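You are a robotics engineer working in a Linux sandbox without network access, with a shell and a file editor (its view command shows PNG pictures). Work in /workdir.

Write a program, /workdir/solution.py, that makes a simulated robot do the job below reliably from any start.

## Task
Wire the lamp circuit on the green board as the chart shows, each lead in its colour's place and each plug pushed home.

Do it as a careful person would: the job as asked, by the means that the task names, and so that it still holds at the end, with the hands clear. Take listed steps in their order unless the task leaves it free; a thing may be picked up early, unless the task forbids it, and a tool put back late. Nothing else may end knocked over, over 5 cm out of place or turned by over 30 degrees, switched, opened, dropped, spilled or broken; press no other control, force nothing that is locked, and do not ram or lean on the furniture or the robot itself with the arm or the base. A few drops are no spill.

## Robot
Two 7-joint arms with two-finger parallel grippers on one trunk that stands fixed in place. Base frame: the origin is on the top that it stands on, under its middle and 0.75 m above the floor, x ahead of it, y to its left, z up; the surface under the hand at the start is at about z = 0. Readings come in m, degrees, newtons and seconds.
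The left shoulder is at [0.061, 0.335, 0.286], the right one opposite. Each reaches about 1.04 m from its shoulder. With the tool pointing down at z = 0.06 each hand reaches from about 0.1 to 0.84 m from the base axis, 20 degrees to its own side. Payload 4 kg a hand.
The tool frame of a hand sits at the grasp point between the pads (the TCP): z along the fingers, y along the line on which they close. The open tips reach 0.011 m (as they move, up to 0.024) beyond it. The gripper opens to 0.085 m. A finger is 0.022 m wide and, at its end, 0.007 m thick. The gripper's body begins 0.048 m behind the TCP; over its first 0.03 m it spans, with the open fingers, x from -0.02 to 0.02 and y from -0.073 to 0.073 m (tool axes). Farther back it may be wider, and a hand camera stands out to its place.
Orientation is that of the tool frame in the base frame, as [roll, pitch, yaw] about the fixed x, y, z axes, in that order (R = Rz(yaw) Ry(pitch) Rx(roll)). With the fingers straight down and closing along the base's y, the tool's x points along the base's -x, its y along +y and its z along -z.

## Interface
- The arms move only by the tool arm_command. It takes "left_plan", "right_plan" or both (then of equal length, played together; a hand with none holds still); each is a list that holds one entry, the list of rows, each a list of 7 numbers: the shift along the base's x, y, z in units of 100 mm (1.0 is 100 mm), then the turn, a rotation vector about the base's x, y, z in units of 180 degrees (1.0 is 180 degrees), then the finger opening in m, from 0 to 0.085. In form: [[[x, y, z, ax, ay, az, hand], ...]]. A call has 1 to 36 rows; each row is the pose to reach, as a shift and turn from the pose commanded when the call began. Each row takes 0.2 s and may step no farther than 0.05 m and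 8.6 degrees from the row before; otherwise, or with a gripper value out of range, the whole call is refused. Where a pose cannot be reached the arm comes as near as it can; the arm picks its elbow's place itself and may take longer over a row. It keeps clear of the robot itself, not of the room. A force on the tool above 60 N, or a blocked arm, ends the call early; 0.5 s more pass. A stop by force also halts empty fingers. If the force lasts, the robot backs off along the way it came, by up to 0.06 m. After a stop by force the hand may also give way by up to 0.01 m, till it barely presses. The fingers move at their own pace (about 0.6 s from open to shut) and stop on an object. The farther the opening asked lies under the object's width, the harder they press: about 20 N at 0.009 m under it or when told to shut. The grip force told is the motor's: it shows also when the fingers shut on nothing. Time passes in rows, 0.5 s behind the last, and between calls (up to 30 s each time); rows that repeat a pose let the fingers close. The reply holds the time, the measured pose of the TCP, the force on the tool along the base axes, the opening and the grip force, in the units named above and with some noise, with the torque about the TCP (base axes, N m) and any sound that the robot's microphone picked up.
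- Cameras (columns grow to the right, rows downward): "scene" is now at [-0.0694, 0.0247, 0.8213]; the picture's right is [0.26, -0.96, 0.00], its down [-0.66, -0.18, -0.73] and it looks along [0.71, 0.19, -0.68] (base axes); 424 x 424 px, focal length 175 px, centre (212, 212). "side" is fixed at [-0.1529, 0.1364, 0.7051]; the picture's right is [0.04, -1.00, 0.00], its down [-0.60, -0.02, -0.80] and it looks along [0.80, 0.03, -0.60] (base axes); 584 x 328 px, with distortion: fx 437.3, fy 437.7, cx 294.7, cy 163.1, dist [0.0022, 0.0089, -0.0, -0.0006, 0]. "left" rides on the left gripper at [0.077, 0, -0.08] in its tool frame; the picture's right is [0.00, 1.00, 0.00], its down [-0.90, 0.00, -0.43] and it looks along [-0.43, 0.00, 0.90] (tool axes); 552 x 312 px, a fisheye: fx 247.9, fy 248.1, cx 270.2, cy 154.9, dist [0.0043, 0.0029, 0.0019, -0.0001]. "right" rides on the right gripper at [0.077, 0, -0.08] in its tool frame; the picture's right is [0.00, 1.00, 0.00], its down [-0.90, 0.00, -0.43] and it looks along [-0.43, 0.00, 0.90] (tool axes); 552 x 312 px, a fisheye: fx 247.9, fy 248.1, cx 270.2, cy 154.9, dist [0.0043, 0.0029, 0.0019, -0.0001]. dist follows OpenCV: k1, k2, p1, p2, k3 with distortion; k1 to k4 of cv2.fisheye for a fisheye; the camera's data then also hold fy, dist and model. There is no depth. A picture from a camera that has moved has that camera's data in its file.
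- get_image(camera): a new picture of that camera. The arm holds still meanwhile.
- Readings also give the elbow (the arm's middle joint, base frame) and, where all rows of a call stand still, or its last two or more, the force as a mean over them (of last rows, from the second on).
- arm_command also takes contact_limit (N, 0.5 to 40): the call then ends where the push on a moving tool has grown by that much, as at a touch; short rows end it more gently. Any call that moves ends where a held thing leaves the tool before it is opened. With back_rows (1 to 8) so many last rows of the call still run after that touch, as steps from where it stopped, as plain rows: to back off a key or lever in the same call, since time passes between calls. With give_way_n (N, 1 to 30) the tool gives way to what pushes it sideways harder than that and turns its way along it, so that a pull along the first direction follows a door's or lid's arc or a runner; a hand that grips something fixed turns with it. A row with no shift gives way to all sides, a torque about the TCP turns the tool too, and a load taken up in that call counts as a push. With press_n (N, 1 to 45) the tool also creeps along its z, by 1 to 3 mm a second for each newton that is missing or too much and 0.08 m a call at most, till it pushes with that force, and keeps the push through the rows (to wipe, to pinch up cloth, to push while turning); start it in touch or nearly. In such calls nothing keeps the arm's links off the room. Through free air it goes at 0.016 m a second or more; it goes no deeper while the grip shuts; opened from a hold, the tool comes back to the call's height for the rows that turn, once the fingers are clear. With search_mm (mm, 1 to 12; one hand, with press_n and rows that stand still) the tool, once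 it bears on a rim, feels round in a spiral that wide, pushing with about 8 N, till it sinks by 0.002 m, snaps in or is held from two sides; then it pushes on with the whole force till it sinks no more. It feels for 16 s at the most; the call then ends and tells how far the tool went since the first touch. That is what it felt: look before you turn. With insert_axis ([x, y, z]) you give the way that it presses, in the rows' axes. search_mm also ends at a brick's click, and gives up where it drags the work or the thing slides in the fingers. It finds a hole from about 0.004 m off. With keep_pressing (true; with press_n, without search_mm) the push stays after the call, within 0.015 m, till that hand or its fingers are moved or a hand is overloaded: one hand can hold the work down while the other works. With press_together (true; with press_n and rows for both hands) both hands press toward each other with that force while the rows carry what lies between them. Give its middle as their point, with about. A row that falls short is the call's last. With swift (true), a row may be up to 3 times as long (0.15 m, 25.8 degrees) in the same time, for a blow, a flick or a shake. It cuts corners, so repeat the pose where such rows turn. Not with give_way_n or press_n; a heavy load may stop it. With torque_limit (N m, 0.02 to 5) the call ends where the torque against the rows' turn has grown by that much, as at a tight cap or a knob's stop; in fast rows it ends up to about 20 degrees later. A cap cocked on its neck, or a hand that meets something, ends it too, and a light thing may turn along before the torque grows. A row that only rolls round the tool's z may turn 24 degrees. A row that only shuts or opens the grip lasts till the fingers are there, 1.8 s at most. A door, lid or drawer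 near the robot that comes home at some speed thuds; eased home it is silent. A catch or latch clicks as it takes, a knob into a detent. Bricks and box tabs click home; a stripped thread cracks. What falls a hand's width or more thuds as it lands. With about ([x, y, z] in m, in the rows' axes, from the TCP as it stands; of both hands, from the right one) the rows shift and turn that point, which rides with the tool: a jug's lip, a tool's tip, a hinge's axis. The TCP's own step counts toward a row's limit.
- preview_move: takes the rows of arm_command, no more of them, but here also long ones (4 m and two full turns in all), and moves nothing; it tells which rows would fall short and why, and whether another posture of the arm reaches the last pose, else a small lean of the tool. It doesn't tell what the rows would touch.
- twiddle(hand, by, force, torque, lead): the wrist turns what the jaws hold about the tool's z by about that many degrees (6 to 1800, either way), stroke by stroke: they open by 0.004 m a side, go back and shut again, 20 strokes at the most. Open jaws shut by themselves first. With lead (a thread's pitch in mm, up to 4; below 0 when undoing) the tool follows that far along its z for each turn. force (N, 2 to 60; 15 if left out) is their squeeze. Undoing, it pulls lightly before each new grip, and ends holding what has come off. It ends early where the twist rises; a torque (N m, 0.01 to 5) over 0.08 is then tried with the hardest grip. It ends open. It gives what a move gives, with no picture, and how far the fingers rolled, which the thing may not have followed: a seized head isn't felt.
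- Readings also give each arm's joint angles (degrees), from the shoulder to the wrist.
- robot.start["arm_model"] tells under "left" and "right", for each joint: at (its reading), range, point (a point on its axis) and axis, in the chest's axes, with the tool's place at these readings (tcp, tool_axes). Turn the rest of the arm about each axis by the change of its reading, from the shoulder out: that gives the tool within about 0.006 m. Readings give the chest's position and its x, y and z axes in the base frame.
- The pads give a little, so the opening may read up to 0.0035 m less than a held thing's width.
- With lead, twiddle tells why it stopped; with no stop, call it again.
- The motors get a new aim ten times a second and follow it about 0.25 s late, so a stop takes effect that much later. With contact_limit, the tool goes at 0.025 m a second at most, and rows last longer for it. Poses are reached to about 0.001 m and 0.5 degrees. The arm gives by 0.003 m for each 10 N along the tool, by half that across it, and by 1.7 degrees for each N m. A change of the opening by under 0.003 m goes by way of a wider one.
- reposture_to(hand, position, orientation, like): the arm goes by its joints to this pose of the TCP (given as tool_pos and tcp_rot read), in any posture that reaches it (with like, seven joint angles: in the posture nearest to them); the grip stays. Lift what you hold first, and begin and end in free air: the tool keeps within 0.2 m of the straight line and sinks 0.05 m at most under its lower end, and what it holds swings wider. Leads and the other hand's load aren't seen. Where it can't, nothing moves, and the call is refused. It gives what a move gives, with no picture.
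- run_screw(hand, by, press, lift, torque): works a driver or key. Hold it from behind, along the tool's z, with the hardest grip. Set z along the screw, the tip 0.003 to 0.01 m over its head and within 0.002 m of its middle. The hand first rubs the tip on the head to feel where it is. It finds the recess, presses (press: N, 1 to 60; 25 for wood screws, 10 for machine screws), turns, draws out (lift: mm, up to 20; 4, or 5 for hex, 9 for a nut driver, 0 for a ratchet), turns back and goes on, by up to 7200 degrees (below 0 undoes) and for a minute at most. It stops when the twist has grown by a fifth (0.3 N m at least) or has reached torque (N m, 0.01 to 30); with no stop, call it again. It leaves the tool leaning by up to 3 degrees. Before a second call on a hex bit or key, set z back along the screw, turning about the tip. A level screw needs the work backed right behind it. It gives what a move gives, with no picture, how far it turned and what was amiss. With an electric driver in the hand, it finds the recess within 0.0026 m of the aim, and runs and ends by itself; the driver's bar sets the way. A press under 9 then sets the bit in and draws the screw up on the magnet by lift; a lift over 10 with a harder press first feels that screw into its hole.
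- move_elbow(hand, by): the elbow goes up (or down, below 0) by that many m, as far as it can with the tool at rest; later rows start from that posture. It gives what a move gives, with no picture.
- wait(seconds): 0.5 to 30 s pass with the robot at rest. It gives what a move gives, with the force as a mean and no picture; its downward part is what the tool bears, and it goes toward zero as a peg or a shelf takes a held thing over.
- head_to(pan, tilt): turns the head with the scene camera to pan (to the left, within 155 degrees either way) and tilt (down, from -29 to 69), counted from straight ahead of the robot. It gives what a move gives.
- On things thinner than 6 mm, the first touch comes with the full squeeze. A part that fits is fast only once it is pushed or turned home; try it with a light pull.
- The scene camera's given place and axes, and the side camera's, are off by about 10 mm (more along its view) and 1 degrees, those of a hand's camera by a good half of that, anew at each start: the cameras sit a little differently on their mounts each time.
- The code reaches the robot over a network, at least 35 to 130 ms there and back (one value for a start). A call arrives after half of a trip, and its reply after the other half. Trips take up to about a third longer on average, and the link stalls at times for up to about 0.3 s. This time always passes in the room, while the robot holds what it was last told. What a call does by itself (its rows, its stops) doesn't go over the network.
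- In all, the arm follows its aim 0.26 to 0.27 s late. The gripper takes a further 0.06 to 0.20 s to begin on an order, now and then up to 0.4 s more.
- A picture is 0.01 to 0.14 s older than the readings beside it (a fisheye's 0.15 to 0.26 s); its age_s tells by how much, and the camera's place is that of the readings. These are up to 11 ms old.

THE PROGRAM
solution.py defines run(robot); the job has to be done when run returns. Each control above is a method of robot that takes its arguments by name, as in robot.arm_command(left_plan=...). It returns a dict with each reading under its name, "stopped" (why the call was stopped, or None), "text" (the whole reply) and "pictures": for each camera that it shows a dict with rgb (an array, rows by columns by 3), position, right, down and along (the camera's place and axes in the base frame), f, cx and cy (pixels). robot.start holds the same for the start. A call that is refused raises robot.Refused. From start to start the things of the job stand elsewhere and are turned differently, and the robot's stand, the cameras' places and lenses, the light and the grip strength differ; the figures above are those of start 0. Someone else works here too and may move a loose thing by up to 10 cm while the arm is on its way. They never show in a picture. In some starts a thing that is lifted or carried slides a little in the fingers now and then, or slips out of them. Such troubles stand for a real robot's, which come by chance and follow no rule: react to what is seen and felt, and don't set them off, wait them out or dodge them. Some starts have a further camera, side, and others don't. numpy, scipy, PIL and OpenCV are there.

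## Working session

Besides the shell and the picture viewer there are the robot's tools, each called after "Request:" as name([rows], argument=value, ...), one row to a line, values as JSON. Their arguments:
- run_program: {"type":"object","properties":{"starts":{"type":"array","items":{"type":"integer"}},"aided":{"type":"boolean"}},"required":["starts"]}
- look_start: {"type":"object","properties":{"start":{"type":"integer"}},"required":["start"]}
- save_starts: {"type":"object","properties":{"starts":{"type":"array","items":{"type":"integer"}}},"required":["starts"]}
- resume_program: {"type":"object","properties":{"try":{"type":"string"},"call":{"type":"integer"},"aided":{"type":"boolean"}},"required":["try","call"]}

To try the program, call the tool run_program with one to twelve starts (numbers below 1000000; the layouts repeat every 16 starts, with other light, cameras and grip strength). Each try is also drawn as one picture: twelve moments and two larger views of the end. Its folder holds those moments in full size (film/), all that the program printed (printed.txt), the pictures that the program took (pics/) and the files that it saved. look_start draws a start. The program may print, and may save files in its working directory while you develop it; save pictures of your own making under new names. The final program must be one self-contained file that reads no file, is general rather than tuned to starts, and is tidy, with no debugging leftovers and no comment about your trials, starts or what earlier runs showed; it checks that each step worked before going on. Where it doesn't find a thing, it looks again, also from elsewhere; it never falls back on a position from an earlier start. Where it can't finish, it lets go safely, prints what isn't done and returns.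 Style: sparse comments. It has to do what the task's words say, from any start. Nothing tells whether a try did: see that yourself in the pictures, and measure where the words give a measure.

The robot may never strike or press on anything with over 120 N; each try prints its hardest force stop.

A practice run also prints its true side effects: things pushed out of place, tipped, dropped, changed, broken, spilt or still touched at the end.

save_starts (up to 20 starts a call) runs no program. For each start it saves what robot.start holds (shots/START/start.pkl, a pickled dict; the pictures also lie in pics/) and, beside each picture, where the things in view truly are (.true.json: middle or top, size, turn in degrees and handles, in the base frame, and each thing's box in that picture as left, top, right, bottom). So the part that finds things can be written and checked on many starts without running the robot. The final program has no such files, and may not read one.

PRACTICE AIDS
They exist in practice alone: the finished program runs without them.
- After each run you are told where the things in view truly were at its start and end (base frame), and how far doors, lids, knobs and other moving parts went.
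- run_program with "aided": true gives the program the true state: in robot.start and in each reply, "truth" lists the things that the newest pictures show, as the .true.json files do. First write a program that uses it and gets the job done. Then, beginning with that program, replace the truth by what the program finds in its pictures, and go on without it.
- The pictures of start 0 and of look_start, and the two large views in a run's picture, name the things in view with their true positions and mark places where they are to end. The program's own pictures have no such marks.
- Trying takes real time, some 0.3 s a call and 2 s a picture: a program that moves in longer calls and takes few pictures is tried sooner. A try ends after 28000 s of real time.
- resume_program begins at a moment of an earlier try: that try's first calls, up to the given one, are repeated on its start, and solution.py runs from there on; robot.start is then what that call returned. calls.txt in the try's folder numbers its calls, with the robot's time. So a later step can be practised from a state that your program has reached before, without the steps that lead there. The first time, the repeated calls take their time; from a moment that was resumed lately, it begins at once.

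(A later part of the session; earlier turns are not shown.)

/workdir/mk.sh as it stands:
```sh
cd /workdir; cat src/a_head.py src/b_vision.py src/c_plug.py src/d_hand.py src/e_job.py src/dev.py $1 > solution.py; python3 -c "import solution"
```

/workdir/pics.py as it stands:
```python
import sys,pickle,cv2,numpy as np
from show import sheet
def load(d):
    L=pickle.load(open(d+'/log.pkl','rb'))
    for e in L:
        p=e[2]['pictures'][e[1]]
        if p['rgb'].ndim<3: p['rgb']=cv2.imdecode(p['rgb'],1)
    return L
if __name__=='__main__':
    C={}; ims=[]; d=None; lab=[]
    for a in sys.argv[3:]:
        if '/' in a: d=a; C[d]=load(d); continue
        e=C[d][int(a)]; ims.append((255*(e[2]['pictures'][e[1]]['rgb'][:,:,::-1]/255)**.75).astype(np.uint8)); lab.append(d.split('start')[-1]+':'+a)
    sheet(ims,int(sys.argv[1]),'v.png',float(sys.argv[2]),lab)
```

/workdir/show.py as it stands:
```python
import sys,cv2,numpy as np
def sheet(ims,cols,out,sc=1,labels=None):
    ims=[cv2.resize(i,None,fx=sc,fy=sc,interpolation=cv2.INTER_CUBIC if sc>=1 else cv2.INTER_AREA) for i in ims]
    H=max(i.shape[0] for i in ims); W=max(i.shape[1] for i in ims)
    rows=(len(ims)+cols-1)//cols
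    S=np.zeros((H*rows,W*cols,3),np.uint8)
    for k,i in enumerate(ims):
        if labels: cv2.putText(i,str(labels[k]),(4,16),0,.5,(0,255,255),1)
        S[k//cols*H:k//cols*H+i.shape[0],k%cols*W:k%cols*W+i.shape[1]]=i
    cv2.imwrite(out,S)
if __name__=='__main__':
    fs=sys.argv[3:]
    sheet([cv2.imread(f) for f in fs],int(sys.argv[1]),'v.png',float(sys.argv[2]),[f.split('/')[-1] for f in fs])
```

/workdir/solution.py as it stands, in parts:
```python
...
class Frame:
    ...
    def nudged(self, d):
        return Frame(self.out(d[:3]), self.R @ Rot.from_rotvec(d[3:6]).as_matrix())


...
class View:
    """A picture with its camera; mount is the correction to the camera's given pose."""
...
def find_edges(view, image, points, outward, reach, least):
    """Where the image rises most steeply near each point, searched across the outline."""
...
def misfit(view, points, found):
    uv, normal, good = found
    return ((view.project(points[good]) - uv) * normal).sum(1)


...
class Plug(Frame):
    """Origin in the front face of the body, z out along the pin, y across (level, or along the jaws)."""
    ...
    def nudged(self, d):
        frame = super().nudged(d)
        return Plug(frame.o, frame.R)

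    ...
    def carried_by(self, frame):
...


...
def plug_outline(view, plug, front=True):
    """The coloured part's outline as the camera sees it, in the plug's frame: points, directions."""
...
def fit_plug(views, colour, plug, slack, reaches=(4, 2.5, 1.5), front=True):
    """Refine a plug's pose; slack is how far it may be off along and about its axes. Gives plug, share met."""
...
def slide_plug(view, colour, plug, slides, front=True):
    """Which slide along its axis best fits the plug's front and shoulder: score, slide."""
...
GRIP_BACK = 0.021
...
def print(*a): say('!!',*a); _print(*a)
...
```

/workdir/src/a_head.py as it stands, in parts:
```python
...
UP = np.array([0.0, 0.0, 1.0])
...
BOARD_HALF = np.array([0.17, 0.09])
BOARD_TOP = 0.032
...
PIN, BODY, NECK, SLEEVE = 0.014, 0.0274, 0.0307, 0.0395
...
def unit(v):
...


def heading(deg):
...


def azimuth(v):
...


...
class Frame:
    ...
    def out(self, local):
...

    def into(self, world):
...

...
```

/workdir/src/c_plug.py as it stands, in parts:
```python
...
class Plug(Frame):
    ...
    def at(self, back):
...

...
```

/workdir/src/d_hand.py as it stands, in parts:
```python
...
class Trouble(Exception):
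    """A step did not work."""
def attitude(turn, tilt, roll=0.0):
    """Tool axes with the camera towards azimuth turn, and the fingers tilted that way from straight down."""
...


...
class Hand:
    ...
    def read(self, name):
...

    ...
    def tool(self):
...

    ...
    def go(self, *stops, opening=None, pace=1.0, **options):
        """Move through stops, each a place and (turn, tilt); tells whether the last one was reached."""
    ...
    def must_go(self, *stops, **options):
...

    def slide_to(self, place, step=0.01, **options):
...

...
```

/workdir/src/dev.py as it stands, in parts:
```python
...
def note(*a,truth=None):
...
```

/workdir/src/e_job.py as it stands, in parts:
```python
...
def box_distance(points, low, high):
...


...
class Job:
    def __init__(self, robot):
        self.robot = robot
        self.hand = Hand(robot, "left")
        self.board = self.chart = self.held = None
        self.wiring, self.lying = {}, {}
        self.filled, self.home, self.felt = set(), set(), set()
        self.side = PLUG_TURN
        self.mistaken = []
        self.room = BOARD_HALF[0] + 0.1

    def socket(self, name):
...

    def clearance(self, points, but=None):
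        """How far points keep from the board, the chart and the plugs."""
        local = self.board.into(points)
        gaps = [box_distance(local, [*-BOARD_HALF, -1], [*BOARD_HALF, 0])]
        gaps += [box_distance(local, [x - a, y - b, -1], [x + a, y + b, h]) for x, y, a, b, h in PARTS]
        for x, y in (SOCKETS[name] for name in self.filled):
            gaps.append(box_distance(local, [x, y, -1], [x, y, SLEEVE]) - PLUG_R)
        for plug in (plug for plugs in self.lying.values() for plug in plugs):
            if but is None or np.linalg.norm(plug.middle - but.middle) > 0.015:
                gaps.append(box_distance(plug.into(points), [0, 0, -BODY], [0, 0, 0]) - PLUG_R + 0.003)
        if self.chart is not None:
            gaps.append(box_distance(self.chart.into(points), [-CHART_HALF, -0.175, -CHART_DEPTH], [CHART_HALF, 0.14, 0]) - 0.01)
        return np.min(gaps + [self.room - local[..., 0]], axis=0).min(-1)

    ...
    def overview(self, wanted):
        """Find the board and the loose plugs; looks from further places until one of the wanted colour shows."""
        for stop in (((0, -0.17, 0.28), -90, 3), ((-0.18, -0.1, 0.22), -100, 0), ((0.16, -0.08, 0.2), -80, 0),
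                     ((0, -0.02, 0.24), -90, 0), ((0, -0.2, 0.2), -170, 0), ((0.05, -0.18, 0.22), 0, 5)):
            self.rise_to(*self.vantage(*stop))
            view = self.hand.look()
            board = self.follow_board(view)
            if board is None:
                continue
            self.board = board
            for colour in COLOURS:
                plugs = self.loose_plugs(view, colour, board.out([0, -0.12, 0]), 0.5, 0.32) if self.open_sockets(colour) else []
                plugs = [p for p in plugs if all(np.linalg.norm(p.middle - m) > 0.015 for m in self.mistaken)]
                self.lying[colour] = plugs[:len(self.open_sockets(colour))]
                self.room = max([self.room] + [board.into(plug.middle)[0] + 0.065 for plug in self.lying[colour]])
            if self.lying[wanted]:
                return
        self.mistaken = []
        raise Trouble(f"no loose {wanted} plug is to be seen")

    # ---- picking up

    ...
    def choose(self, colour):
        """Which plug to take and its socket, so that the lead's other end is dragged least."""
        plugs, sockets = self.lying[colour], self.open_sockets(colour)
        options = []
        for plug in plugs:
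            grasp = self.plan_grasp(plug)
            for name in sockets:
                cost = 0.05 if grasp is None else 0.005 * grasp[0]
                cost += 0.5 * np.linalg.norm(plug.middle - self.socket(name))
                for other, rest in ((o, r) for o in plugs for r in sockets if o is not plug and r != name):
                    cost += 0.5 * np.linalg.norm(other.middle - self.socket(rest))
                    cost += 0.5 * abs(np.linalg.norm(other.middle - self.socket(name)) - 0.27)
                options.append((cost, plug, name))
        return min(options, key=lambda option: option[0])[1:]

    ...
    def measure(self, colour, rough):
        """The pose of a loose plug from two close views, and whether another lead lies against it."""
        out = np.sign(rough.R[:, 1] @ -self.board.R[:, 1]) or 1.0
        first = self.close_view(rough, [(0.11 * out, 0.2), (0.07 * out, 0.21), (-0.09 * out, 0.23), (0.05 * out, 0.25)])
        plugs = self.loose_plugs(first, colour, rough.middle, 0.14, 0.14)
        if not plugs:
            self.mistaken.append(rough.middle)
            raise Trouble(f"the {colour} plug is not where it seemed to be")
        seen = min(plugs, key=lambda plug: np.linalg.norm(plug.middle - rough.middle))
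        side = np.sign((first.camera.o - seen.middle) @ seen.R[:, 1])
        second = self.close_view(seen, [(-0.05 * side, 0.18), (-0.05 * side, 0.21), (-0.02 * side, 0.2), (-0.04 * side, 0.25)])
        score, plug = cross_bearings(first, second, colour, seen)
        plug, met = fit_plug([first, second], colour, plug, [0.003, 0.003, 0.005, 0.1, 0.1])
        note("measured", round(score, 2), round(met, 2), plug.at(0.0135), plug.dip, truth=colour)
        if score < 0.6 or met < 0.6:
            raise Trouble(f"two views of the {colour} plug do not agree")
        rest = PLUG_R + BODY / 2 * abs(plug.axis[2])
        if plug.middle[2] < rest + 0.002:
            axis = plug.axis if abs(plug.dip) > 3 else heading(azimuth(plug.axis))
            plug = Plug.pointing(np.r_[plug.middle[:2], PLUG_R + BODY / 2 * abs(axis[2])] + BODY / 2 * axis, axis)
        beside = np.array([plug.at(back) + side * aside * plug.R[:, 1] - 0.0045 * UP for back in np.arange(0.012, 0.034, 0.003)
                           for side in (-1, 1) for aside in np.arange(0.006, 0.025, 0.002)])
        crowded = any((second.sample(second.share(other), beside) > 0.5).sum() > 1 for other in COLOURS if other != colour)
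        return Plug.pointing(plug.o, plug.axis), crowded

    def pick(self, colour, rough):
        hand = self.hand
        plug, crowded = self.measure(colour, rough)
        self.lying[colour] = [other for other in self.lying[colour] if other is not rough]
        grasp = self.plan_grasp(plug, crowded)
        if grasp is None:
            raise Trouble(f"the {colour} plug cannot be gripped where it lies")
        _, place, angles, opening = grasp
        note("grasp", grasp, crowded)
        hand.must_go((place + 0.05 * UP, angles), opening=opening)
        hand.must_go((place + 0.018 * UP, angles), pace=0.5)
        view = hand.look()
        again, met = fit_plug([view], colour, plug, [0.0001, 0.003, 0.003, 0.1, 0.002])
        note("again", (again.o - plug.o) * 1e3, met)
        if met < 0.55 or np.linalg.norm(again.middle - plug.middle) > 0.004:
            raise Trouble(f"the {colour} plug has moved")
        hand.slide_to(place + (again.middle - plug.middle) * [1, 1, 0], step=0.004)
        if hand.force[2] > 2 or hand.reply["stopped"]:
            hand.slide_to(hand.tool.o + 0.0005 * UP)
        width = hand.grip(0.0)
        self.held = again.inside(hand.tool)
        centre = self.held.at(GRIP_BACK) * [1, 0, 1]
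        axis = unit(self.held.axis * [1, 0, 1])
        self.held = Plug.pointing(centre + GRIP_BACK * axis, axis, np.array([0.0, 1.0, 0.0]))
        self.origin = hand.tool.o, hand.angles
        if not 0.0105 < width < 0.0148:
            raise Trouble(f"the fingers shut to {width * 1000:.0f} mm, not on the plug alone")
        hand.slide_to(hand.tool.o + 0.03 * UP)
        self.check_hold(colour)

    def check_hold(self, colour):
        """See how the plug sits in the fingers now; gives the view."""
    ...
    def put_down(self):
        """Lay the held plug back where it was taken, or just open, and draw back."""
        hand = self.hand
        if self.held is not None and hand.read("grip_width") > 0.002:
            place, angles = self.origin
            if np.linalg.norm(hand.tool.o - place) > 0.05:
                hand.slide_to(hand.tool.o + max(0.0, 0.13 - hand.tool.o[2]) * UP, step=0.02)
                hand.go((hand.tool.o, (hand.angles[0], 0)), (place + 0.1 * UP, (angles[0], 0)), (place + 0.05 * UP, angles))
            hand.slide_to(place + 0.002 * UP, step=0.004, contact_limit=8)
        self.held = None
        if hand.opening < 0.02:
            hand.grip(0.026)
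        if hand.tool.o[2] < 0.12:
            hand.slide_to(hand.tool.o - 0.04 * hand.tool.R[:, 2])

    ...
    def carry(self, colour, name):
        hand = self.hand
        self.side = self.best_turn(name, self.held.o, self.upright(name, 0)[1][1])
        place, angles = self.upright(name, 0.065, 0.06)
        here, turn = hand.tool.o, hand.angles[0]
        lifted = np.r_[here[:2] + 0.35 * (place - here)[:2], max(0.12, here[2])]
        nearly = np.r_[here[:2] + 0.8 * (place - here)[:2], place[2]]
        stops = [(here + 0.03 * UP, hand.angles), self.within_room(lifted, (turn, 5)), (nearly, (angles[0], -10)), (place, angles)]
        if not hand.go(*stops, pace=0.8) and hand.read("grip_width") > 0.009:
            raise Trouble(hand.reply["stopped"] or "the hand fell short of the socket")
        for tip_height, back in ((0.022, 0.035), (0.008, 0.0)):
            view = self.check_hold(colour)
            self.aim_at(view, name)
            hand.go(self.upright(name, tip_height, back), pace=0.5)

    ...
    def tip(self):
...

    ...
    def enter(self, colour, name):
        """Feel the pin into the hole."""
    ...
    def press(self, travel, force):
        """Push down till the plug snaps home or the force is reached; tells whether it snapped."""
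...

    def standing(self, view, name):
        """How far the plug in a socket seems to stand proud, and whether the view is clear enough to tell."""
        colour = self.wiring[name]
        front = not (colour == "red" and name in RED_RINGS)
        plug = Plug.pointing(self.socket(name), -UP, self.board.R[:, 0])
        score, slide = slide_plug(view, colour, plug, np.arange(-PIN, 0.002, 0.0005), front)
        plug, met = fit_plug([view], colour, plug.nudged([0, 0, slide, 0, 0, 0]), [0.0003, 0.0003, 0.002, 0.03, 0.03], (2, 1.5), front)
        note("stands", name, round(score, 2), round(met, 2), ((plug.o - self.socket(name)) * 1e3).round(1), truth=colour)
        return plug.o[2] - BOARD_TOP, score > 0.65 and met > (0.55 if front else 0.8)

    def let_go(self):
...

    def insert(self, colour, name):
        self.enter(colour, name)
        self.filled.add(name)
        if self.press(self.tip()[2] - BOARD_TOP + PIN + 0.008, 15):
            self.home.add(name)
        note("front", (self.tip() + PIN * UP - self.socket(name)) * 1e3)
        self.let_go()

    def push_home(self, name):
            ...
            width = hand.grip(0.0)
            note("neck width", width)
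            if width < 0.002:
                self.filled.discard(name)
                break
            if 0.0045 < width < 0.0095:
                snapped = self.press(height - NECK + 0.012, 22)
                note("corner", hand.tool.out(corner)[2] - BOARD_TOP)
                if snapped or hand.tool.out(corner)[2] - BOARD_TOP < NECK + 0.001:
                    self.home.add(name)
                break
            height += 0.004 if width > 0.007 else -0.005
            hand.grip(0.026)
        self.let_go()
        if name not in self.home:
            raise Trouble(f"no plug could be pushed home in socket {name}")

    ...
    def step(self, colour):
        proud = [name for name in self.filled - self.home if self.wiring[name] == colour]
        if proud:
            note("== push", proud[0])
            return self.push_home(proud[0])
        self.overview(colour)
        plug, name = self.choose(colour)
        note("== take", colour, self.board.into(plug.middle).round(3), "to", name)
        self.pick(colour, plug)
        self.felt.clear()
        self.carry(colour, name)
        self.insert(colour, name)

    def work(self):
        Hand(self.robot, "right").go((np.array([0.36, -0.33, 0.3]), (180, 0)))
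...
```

```bash
cd /workdir && cp -r src src_v1 && python3 - <<'E'
p='src/e_job.py'; s=open(p).read()
def rep(a,b):
    global s
    assert s.count(a)==1,(s.count(a),a); s=s.replace(a,b)
rep("self.wiring, self.lying = {}, {}","self.wiring, self.lying, self.caught = {}, {}, {}")
rep("""                self.room = max([self.room] + [board.into(plug.middle)[0] + 0.065 for plug in self.lying[colour]])
""","""                self.room = max([self.room] + [board.into(plug.middle)[0] + 0.065 for plug in self.lying[colour]])
                if len(self.lying[colour]) == 2:
                    wire = board.into(np.linspace(*(plug.at(SLEEVE) for plug in self.lying[colour]), 80))[:, :2]
                    gaps = box_distance(wire, -BOARD_HALF, BOARD_HALF)
                    if gaps.min() < 0.02:
                        self.caught[colour] = np.sign(wire[gaps.argmin(), 0])
""")
rep("""    def clearance(self, points, but=None):""","""    def front_corner(self, end):
        return self.board.out([end * BOARD_HALF[0], -BOARD_HALF[1], -BOARD_TOP])

    def clearance(self, points, but=None):""")
rep("""                cost += 0.5 * np.linalg.norm(plug.middle - self.socket(name))
""","""                cost += 0.5 * np.linalg.norm(plug.middle - self.socket(name))
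                if colour in self.caught:
                    cost += 3 * np.linalg.norm(plug.middle - self.front_corner(self.caught[colour]))
""")
rep("""        hand.slide_to(hand.tool.o + 0.03 * UP)
        self.check_hold(colour)
""","""        hand.slide_to(hand.tool.o + 0.03 * UP - 0.01 * heading(azimuth(plug.axis)))
        self.check_hold(colour)

    def free_wire(self, colour):
        \"\"\"Draw the wire out to the front, in case a corner of the board rests on it.\"\"\"
        hand = self.hand
        end = self.caught.pop(colour)
        corner, outward = self.front_corner(end), self.board.R @ unit([0.3 * end, -1, 0])
        tail = self.held.at(SLEEVE)
        length = np.linalg.norm((hand.tool.out(tail) - corner)[:2])
        if length > 0.16 or self.board.into(hand.tool.o)[0] * end < BOARD_HALF[0] - 0.05:
            return
        turn, tilt, _ = hand.angles
        angles = (turn + np.clip(azimuth(outward) - turn, -45, 45), tilt)
        hand.must_go(*((corner + reach * outward + 0.025 * UP - attitude(*angles) @ tail, angles)
                       for reach in (max(0.75 * length, 0.03), length + 0.045)), contact_limit=12)
        note("freed", length, hand.force)
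        self.check_hold(colour)
""")
rep("""        if self.held is not None and hand.read("grip_width") > 0.002:
            place, angles = self.origin
            if np.linalg.norm(hand.tool.o - place) > 0.05:
                hand.slide_to(hand.tool.o + max(0.0, 0.13 - hand.tool.o[2]) * UP, step=0.02)
                hand.go((hand.tool.o, (hand.angles[0], 0)), (place + 0.1 * UP, (angles[0], 0)), (place + 0.05 * UP, angles))
            hand.slide_to(place + 0.002 * UP, step=0.004, contact_limit=8)
        self.held = None
""","""        if self.held is not None:
            place, angles = self.origin
            if np.linalg.norm((hand.tool.o - place)[:2]) > 0.03 and hand.read("grip_width") > 0.002:
                here = np.r_[hand.tool.o[:2], max(0.12, hand.tool.o[2])]
                hand.go((here, hand.angles), (np.r_[(here + place)[:2] / 2, 0.12], ((hand.angles[0] + angles[0]) / 2, 0)),
                        (place + 0.08 * UP, (angles[0], 15)), (place + 0.04 * UP, angles), contact_limit=10)
            if np.linalg.norm((hand.tool.o - place)[:2]) < 0.03 and hand.read("grip_width") > 0.002:
                hand.slide_to(place + 0.002 * UP, step=0.004, contact_limit=8)
        self.held = None
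""")
rep("""        if not hand.go(*stops, pace=0.8) and hand.read("grip_width") > 0.009:
            raise Trouble(hand.reply["stopped"] or "the hand fell short of the socket")
""","""        if not hand.go(*stops, contact_limit=5) and hand.read("grip_width") > 0.009:
            if not hand.reply["stopped"]:
                raise Trouble("the hand fell short of the socket")
            self.caught[colour] = np.sign(hand.force @ self.board.R[:, 0])
            raise Trouble(f"the {colour} lead is held back")
""")
rep("""score > 0.65 and met > (0.55 if front else 0.8)""","""(score > 0.65 and met > 0.55) if front else (score > 0.55 and met > 0.9)""")
rep("""hand.tool.out(corner)[2] - BOARD_TOP < NECK + 0.001:""","""hand.tool.out(corner)[2] - BOARD_TOP < NECK + 0.003:""")
rep("""        self.felt.clear()
        self.carry(colour, name)
""","""        self.felt.clear()
        if colour in self.caught:
            self.free_wire(colour)
        self.carry(colour, name)
""")
rep("""        self.enter(colour, name)
        self.filled.add(name)
""","""        self.enter(colour, name)
        self.filled.add(name)
""")
open(p,'w').write(s)
E
sh mk.sh; grep -h -B3 -A14 "== push" runs/010_start4/notes.txt | cut -c1-200 | head -90
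```

```text
front [-0.6866  0.3474  9.0798] 
   #190 391.1 arm_ l  [0.6468, 0.4867, 0.0676] [-70 -50  -1] F [0.55, 0.29, 0.86] w 0.0257 0.1 q [16 73 31 49 16 82 64]  
   #191 393.1 arm_ l  [0.6568, 0.4572, 0.0932] [-70 -50   0] F [-0.02, -0.25, 0.05] w 0.0257 0.1 q [17 73 31 44 16 88 65]  
== push D 
   #192 395.0 arm_ l  [0.6543, 0.4793, 0.1143] [-65 -42   0] F [0.1, -0.12, -0.04] w 0.0257 0.1 q [12 68 29 44 12 88 66]  
   #193 pic left 58
board [0.5376 0.4083 0.032 ] 64.1576 0.7766 
aim -0.21 0.1 
stands D 0.25 0.07 [ 0.1  0.  -2. ] [([0.536, 0.258, 0.045], 0), ([0.641, 0.505, 0.042], 74)]
   #194 397.2 arm_ l  [0.6449, 0.4992, 0.0887] [-65 -42   0] F [0.06, -0.01, -0.09] w 0.0257 0.1 q [11 68 29 49 12 82 66]  
   #195 398.8 arm_ l  [0.6449, 0.4992, 0.0887] [-65 -42   0] F [0.2, 0.09, 0.12] w 0.0002 27.0 q [11 68 29 49 12 82 66]  
neck width 0.0002 
   #196 400.4 arm_ l  [0.6449, 0.4992, 0.0886] [-65 -42   0] F [-0.09, -0.09, -0.22] w 0.0261 0.1 q [11 68 29 49 12 82 66]  
   #197 402.4 arm_ l  [0.6574, 0.4744, 0.1176] [-65 -42   0] F [-0.03, -0.25, 0.37] w 0.0261 0.2 q [12 68 28 42 12 89 66]  
!! Trying again: no plug could be pushed home in socket D.
   #198 404.4 arm_ l  [0.6681, 0.4499, 0.1468] [-65 -42   0] F [0.14, -0.12, -0.07] w 0.0261 0.0 q [13 69 28 35 12 96 67]  
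   #199 406.9 arm_ l  [0.6681, 0.4503, 0.1807] [-65 -15   0] F [0.29, -0.01, -0.19] w 0.0261 0.1 q [ 2 53 18 48  0 84 74]  
   #200 409.7 arm_ l  [0.6895, 0.3352, 0.3118] [-26   3   0] F [-0.17, 0.05, -0.27] w 0.0852 0.1 q [  5  47  21  36 -17  97  33]  
```

```bash
cd /workdir && grep -B22 -m1 "== push D" runs/010_start4/notes.txt | cut -c1-230; python3 pics.py 2 1.3 runs/010_start4 55 56 57 58
```

```text
   #182 pic left 55
hold 0.85 0.57 [ 0.   -0.28  0.51] [0.6615 0.4515 0.1227] 85.2599 [([0.536, 0.258, 0.045], 0), ([0.662, 0.45, 0.124], 32)]
board [0.5377 0.4084 0.032 ] 64.2537 0.8694 
aim 0.03 -0.23 
   #183 380.4 arm_ l  [0.6585, 0.4544, 0.0953] [-70 -50   0] F [0.25, 0.0, -0.33] w 0.0125 34.1 q [18 73 32 43 16 88 65]  
   #184 pic left 56
hold 0.82 0.59 [ 0.   -0.02 -0.23] [0.6513 0.475  0.0813] 85.5134 [([0.536, 0.258, 0.045], 0), ([0.652, 0.473, 0.082], 31)]
board [0.5373 0.4086 0.032 ] 64.3432 0.7317 
aim 0.45 -0.79 
   #185 382.5 arm_ l  [0.6472, 0.4863, 0.0803] [-70 -50   0] F [-0.11, 0.0, -0.12] w 0.0125 33.2 q [16 72 32 49 16 82 65]  
   #186 pic left 57
hold 0.79 0.41 [0.   0.1  0.29] [0.6399 0.5069 0.0656] 85.6139 [([0.536, 0.258, 0.045], 0), ([0.64, 0.505, 0.067], 31)]
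board [0.5373 0.4086 0.032 ] 64.2334 0.7651 
aim -0.17 -0.53 
   #187 384.3 arm_ l  [0.6469, 0.4875, 0.0763] [-70 -50   0] F [-0.11, -0.2, -0.76] w 0.0125 33.9 q [16 72 32 50 16 82 65]  
   #188 386.9 arm_ l {'contact_limit': 3.5} [0.646, 0.4864, 0.0689] [-70 -50   0] F [0.2, -0.06, 0.43] w 0.0125 33.8 q [16 73 31 50 16 81 64]  
poke (0, 0) [-0.55 -0.36 -4.21] [ 0.2  -0.06  0.43] [([0.536, 0.258, 0.045], 0), ([0.64, 0.505, 0.067], 31)]
   #189 389.5 arm_ l {'contact_limit': 15} [0.6461, 0.4868, 0.068] [-70 -50   0] F [-0.2, -0.5, 0.8] w 0.0125 33.3 q [16 73 31 49 16 82 64] stopped in row 10 (left hand): the force on the tool changed by as much as was asked; the 
pressed [-0.2 -0.5  0.8]  
front [-0.6866  0.3474  9.0798] 
   #190 391.1 arm_ l  [0.6468, 0.4867, 0.0676] [-70 -50  -1] F [0.55, 0.29, 0.86] w 0.0257 0.1 q [16 73 31 49 16 82 64]  
   #191 393.1 arm_ l  [0.6568, 0.4572, 0.0932] [-70 -50   0] F [-0.02, -0.25, 0.05] w 0.0257 0.1 q [17 73 31 44 16 88 65]  
== push D 
```

View /workdir/v.png

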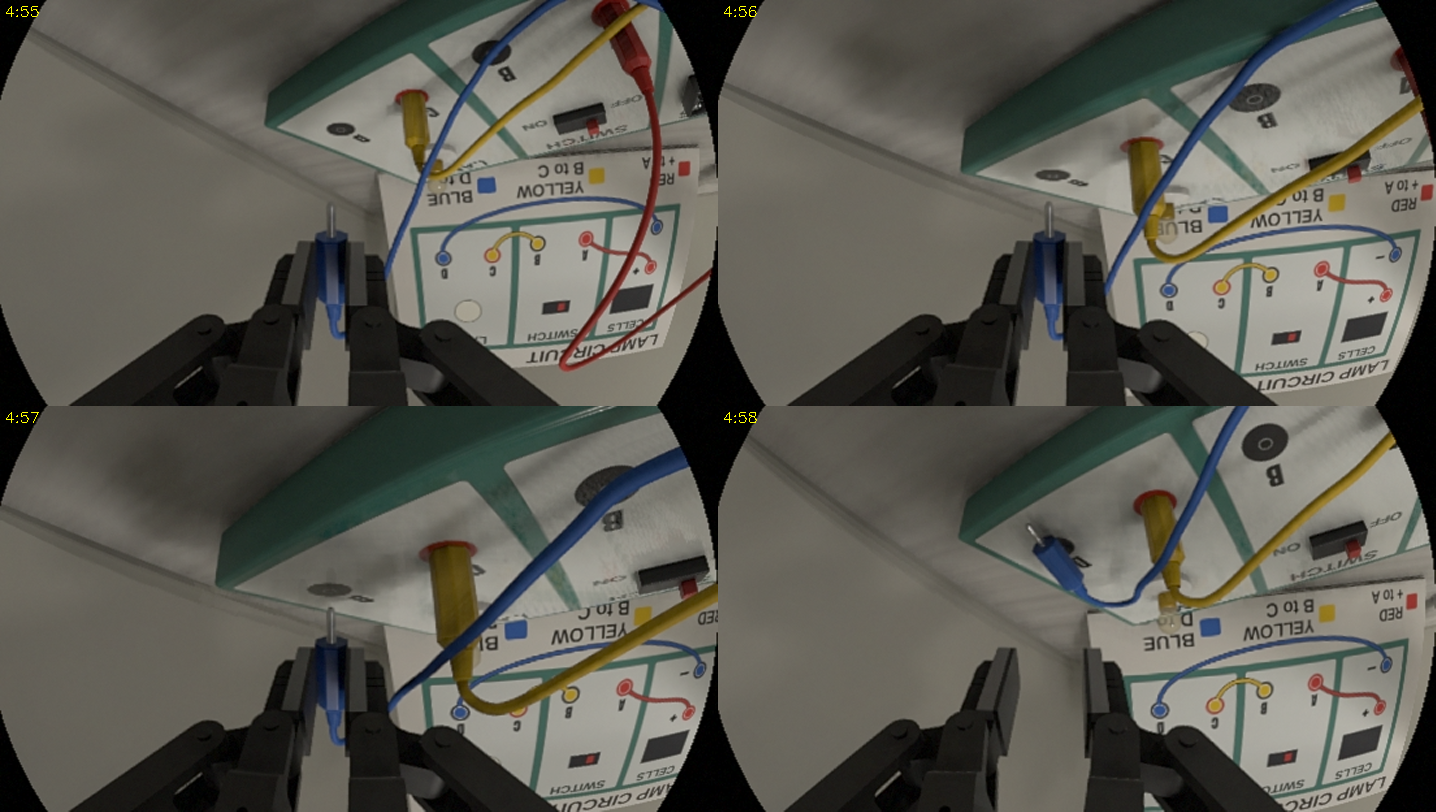

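```bash
cd /workdir && grep -B46 -m1 "== push D" runs/010_start4/notes.txt | head -25 | cut -c1-230; cat hold.py; python3 pics.py 3 1.05 runs/010_start4 49 50 51 52 53 54
```

```text
board [0.5379 0.4082 0.032 ] 64.2616 0.8951 
  seen yellow 0.76 [-0.186  0.019 -0.026] 91 
  seen yellow 0.72 [-0.116 -0.085 -0.026] -159 
  seen blue 0.99 [ 0.073 -0.131 -0.026] -19 
  seen blue 0.77 [-0.138 -0.102 -0.026] 51 
== take blue [ 0.073 -0.131 -0.026] to D 
   #169 355.4 arm_ l  [0.7192, 0.2943, 0.0987] [45 28  0] F [0.06, 0.08, -0.36] w 0.04 0.0 q [ 39  58  51  78 -28  43 -39]  
   #170 pic left 51
  seen blue 1.0 [ 0.071 -0.132 -0.026] -19 
   #171 358.1 arm_ l  [0.6054, 0.405, 0.1093] [45 28  0] F [0.24, 0.2, 0.06] w 0.04 0.0 q [ 34  43  46 107 -27  22 -23]  
   #172 pic left 52
measured 1.0 0.92 [0.6869 0.4141 0.0075] 2.7581 [([0.536, 0.258, 0.045], 0), ([0.686, 0.415, 0.007], 89)]
grasp (np.float64(1.3104409844777742), array([0.6766, 0.4035, 0.0266]), (45.8682436505579, 40.0), 0.023) False 
   #173 360.5 arm_ l  [0.676, 0.4016, 0.0768] [46 40  0] F [0.43, 0.13, 0.13] w 0.0226 0.1 q [ 39  57  51 100 -30  13 -32]  
   #174 362.3 arm_ l  [0.6748, 0.403, 0.0453] [46 40  0] F [-0.01, 0.01, 0.01] w 0.0226 0.1 q [ 37  59  47 101 -31   9 -32]  
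   #175 pic left 53
again [0.0869 0.534  0.0135] 0.9783 
   #176 364.5 arm_ l  [0.6761, 0.4047, 0.0276] [46 40  0] F [0.01, -0.61, 0.41] w 0.0226 0.1 q [ 36  61  46 101 -32   7 -32]  
   #177 366.3 arm_ l  [0.6761, 0.4047, 0.0277] [46 40  0] F [0.12, -0.13, 0.46] w 0.0135 33.7 q [ 36  61  46 100 -32   7 -32]  
   #178 368.1 arm_ l  [0.6751, 0.4025, 0.0555] [46 40  0] F [-3.3, -3.46, -1.54] w 0.0125 33.4 q [ 37  58  48 101 -30  11 -32]  
   #179 pic left 54
hold 0.9 0.65 [ 0.   -0.55 -0.74] [0.6855 0.4128 0.0338] 0.4055 [([0.536, 0.258, 0.045], 0), ([0.685, 0.413, 0.033], 91)]
   #180 373.9 arm_ l  [0.6704, 0.4214, 0.1315] [-33  -5   0] F [-0.1, -0.9, -0.9] w 0.0125 33.9 q [  2  54  22  55 -15  77  49]  
   #181 378.1 arm_ l  [0.6686, 0.4314, 0.1373] [-69 -50   1] F [0.18, -0.12, 0.37] w 0.0125 33.7 q [18 72 30 36 16 96 66]  
   #182 pic left 55
import sys
from solution import *
from pics import load
from show import sheet
C={}; ims=[]; lab=[]
for a in sys.argv[1:]:
    if '/' in a: d=a; C[d]=load(d); continue
    n,cam,r,s=C[d][int(a)]
    v=View(r['pictures'][cam],s['mount'])
    im=(255*(v.rgb[:,:,::-1]/255)**.7).astype(np.uint8)
    K=5
    big=cv2.resize(im,None,fx=K,fy=K,interpolation=cv2.INTER_CUBIC)
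    c=np.array([270,200])
    if s['held'] is not None:
        p=Plug(*s['held']).carried_by(Frame(*s['tool']))
        pts,_=plug_outline(v,p)
        for u in v.project(np.r_[p.out(pts),p.at(np.array([-PIN]))]): cv2.circle(big,tuple(((u+.5)*K).astype(int)),1,(0,255,0),-1)
        c=v.project(p.at(.01))
    b=Frame(*s['board'])
    for x,y in SOCKETS.values():
        u=v.project(b.out([x,y,0])); cv2.circle(big,tuple(((u+.5)*K).astype(int)),2,(255,0,255),-1)
    x,y=(c*K).astype(int); y=min(max(y,330),big.shape[0]-330)
    ims.append(big[y-330:y+330,x-200:x+200].copy()); lab.append(a)
sheet(ims,4,'v.png',1,lab)
```

View /workdir/v.png

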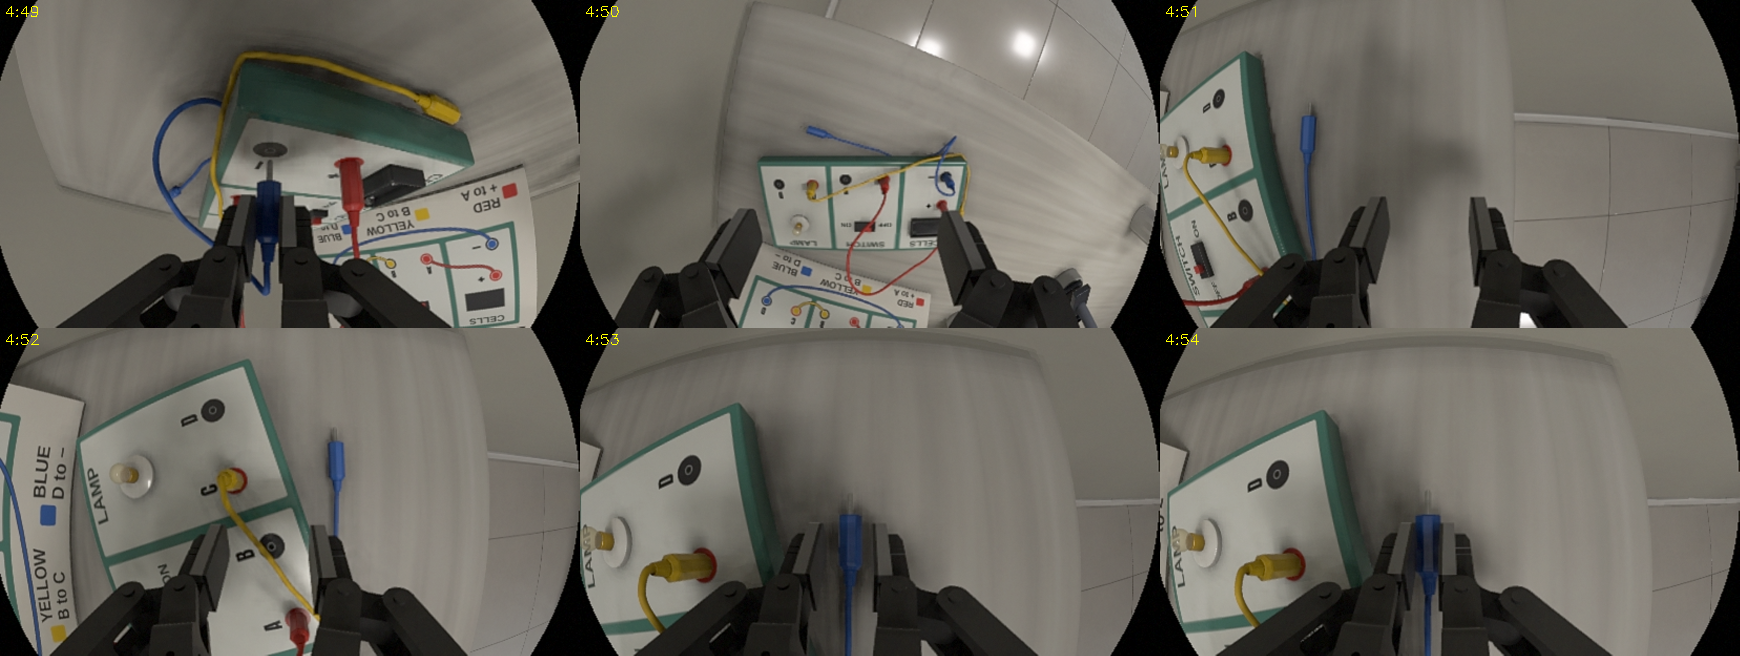

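```bash
cd /workdir && cat > piv.py <<'E'
import sys,glob
from solution import *
from pics import load
from builtins import print
def cases(d):
    L=load(d)
    for i,(n,cam,r,s) in enumerate(L):
        if s is None or s['held'] is None or 'truth' not in r: continue
        tool=Frame(*s['tool']); p=Plug(*s['held']).carried_by(tool)
        T=[t for t in r['truth'] if t['name'].endswith('plug')]
        if not T: continue
        t=min(T,key=lambda t:np.linalg.norm(np.array(t['centre'])-p.at(.0125)))
        if np.linalg.norm(np.array(t['centre'])-p.at(.0125))>.015: continue
        yield i,View(r['pictures'][cam],s['mount']),t['name'].split()[0],p,t
def pivoted(p,deg):
    c=p.at(GRIP_BACK); R=Rot.from_rotvec(p.R[:,1]*np.radians(deg)).as_matrix()
    return Plug(c+R@(p.o-c),R@p.R)
def cost(v,c,p):
    tint=v.tint(c)
    sc,sl=slide_plug(v,c,p,np.arange(-.006,.0061,.0005))
    p,met=fit_plug([v],c,p.nudged([0,0,sl,0,0,0]),[0.0001, 0.001, 0.004, 0.03, 0.002], (3, 2, 1.5))
    pts,dirs=plug_outline(v,p)
    f=find_edges(v,tint,p.out(pts),dirs@p.R.T,2,4)
    e=misfit(v,p.out(pts),f)
    return (np.minimum(abs(e),1.5).sum()+1.5*(len(pts)-len(e)))/len(pts)
if __name__=='__main__':
  for d in sys.argv[1:]:
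    for i,v,c,p,t in cases(d):
        print(d[-8:],i,c,'dip',round(p.dip),'true tilt',t['tilt'],np.round([cost(v,c,pivoted(p,a)) for a in range(-40,41,10)],2))
E
python3 piv.py runs/010_start4 2>&1 | tail -40
```

```text
0_start4 9 yellow dip 0 true tilt 90 [0.98 1.   0.84 0.79 0.59 0.62 0.81 0.75 0.88]
0_start4 10 yellow dip 90 true tilt 2 [1.19 1.11 0.99 0.85 0.75 0.74 0.93 0.99 1.06]
0_start4 11 yellow dip 89 true tilt 2 [1.18 1.14 1.06 0.89 0.79 0.84 1.02 1.01 1.11]
0_start4 12 yellow dip 88 true tilt 3 [0.97 0.92 0.86 0.73 0.71 0.75 0.82 0.83 0.94]
0_start4 13 yellow dip 88 true tilt 2 [0.97 0.98 0.89 0.79 0.7  0.77 0.88 0.9  0.97]
0_start4 14 yellow dip 88 true tilt 1 [0.94 0.92 0.9  0.67 0.7  0.77 0.96 0.91 0.97]
0_start4 19 yellow dip 0 true tilt 90 [1.01 0.81 0.81 0.7  0.69 0.81 0.92 0.99 1.03]
0_start4 30 red dip 0 true tilt 90 [0.96 0.79 0.8  0.73 0.65 0.69 0.83 0.82 0.98]
0_start4 31 red dip 90 true tilt 0 [1.07 1.04 1.03 0.88 0.74 0.75 0.88 0.92 1.02]
0_start4 32 red dip 90 true tilt 1 [1.07 0.92 0.95 0.82 0.78 0.81 0.96 0.98 1.09]
0_start4 33 red dip 90 true tilt 0 [1.03 0.9  0.94 0.76 0.64 0.7  0.83 0.88 0.94]
0_start4 38 red dip 0 true tilt 90 [0.89 0.93 0.76 0.72 0.68 0.74 0.87 0.83 0.89]
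0_start4 39 red dip 89 true tilt 1 [1.05 0.95 0.96 0.82 0.7  0.77 0.91 0.99 1.06]
0_start4 40 red dip 89 true tilt 0 [1.18 0.93 0.97 0.85 0.76 0.76 0.84 0.95 1.1 ]
0_start4 41 red dip 89 true tilt 0 [1.13 0.99 1.   0.83 0.8  0.79 0.87 0.94 1.1 ]
0_start4 46 blue dip 0 true tilt 90 [1.1  0.83 0.79 0.69 0.78 0.84 0.88 0.89 0.95]
0_start4 47 blue dip 89 true tilt 1 [1.29 1.17 1.1  1.01 0.91 0.98 1.03 1.07 1.07]
0_start4 48 blue dip 89 true tilt 0 [1.25 1.08 0.96 0.92 0.92 0.95 0.96 0.98 1.06]
0_start4 49 blue dip 89 true tilt 0 [1.23 1.09 1.02 0.98 1.01 1.06 1.03 1.01 0.98]
0_start4 54 blue dip 0 true tilt 91 [1.12 0.99 0.9  0.76 0.76 0.9  0.94 1.01 1.06]
0_start4 55 blue dip 88 true tilt 32 [1.07 0.95 0.99 0.97 1.02 0.9  0.92 0.87 0.95]
0_start4 56 blue dip 86 true tilt 31 [1.03 0.97 0.89 0.81 0.84 0.91 0.9  0.89 0.94]
0_start4 57 blue dip 86 true tilt 31 [1.08 1.07 1.01 0.98 1.02 1.03 1.03 0.98 1.  ]
0_start4 63 blue dip 16 true tilt 78 [1.29 0.99 0.94 0.96 0.99 1.06 1.09 1.12 1.07]
0_start4 64 blue dip 89 true tilt 5 [1.26 1.16 0.98 0.97 0.9  0.87 0.89 0.91 1.06]
0_start4 65 blue dip 89 true tilt 4 [1.28 1.13 1.08 1.01 1.   0.97 0.98 0.97 1.03]
0_start4 66 blue dip 89 true tilt 5 [1.28 1.26 1.16 1.07 1.01 1.01 1.03 1.03 1.08]
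0_start4 67 blue dip 89 true tilt 5 [1.31 1.27 1.08 0.94 1.07 1.08 0.95 0.92 1.04]
0_start4 68 blue dip 89 true tilt 5 [1.24 1.16 1.06 1.   1.07 1.01 1.   1.03 1.04]
```

```bash
cd /workdir && python3 - <<'E'
p='src/e_job.py'; s=open(p).read()
def rep(a,b):
    global s
    assert s.count(a)==1,(s.count(a),a); s=s.replace(a,b)
rep("hand.go(*stops, contact_limit=5)","hand.go(*stops, contact_limit=3.5)")
rep("""        self.enter(colour, name)
        self.filled.add(name)
        if self.press(self.tip()[2] - BOARD_TOP + PIN + 0.008, 15):
            self.home.add(name)
        note("front", (self.tip() + PIN * UP - self.socket(name)) * 1e3)
        self.let_go()
""","""        self.enter(colour, name)
        if self.press(self.tip()[2] - BOARD_TOP + PIN + 0.008, 15):
            self.home.add(name)
        elif self.hand.read("grip_width") > 0.004 and not self.pin_is_in():
            raise Trouble(f"the pin missed socket {name}")
        note("front", (self.tip() + PIN * UP - self.socket(name)) * 1e3)
        self.filled.add(name)
        self.let_go()
""")
rep("""    def standing(self, view, name):""","""    def pin_is_in(self):
        \"\"\"Whether the socket holds the plug against a light push sideways.\"\"\"
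        hand = self.hand
        start = hand.tool.o + 0.001 * UP
        hand.slide_to(start)
        free = hand.slide_to(start + 0.005 * hand.tool.R[:, 1], step=0.0005, contact_limit=2.5)
        hand.slide_to(start)
        note("pin is in", not free)
        return not free

    def standing(self, view, name):""")
rep("""        if score < 0.6 or met < 0.6:
""","""        if score < 0.6 or met < 0.6:
            self.mistaken.append(rough.middle)
""")
rep("""        seen = min(plugs, key=lambda plug: np.linalg.norm(plug.middle - rough.middle))
""","""        seen = min(plugs, key=lambda plug: np.linalg.norm(plug.middle - rough.middle) + 0.03 * plugs.index(plug))
""")
rep("cost = 0.05 if grasp is None","cost = 0.5 if grasp is None")
open(p,'w').write(s)
E
sh mk.sh
cat > sum.py <<'E'
# short digest of runs
import sys,re,glob
for d in sys.argv[1:]:
    N=open(d+'/notes.txt').read().split('\n')
    t=[l.split()[1] for l in N if re.match(r'   #\d+ [\d.]+ ',l)][-1]
    print('##',d,'t',t,'takes',sum(l.startswith('== take') for l in N),'push',[l.split()[2] for l in N if l.startswith('== push')],'pokes',sum(l.startswith('poke') for l in N),'freed',sum(l.startswith('freed') for l in N))
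    pic=None
    for l in N:
        if re.match(r'   #\d+ pic',l): pic=l.split()[-1]
        if l.startswith(('!!','pin is')) or 'out of reach' in l or ('stopped' in l and 'as much as was asked' not in l): print('   ',pic,l[:170].strip())
        if l.startswith('hold'):
            v=[float(x) for x in re.search(r'\[([^\]]*)\]',l).group(1).split()]
            if max(map(abs,v))>1.5: print('   ',pic,l[:170])
E
```

```text
(no output)
```

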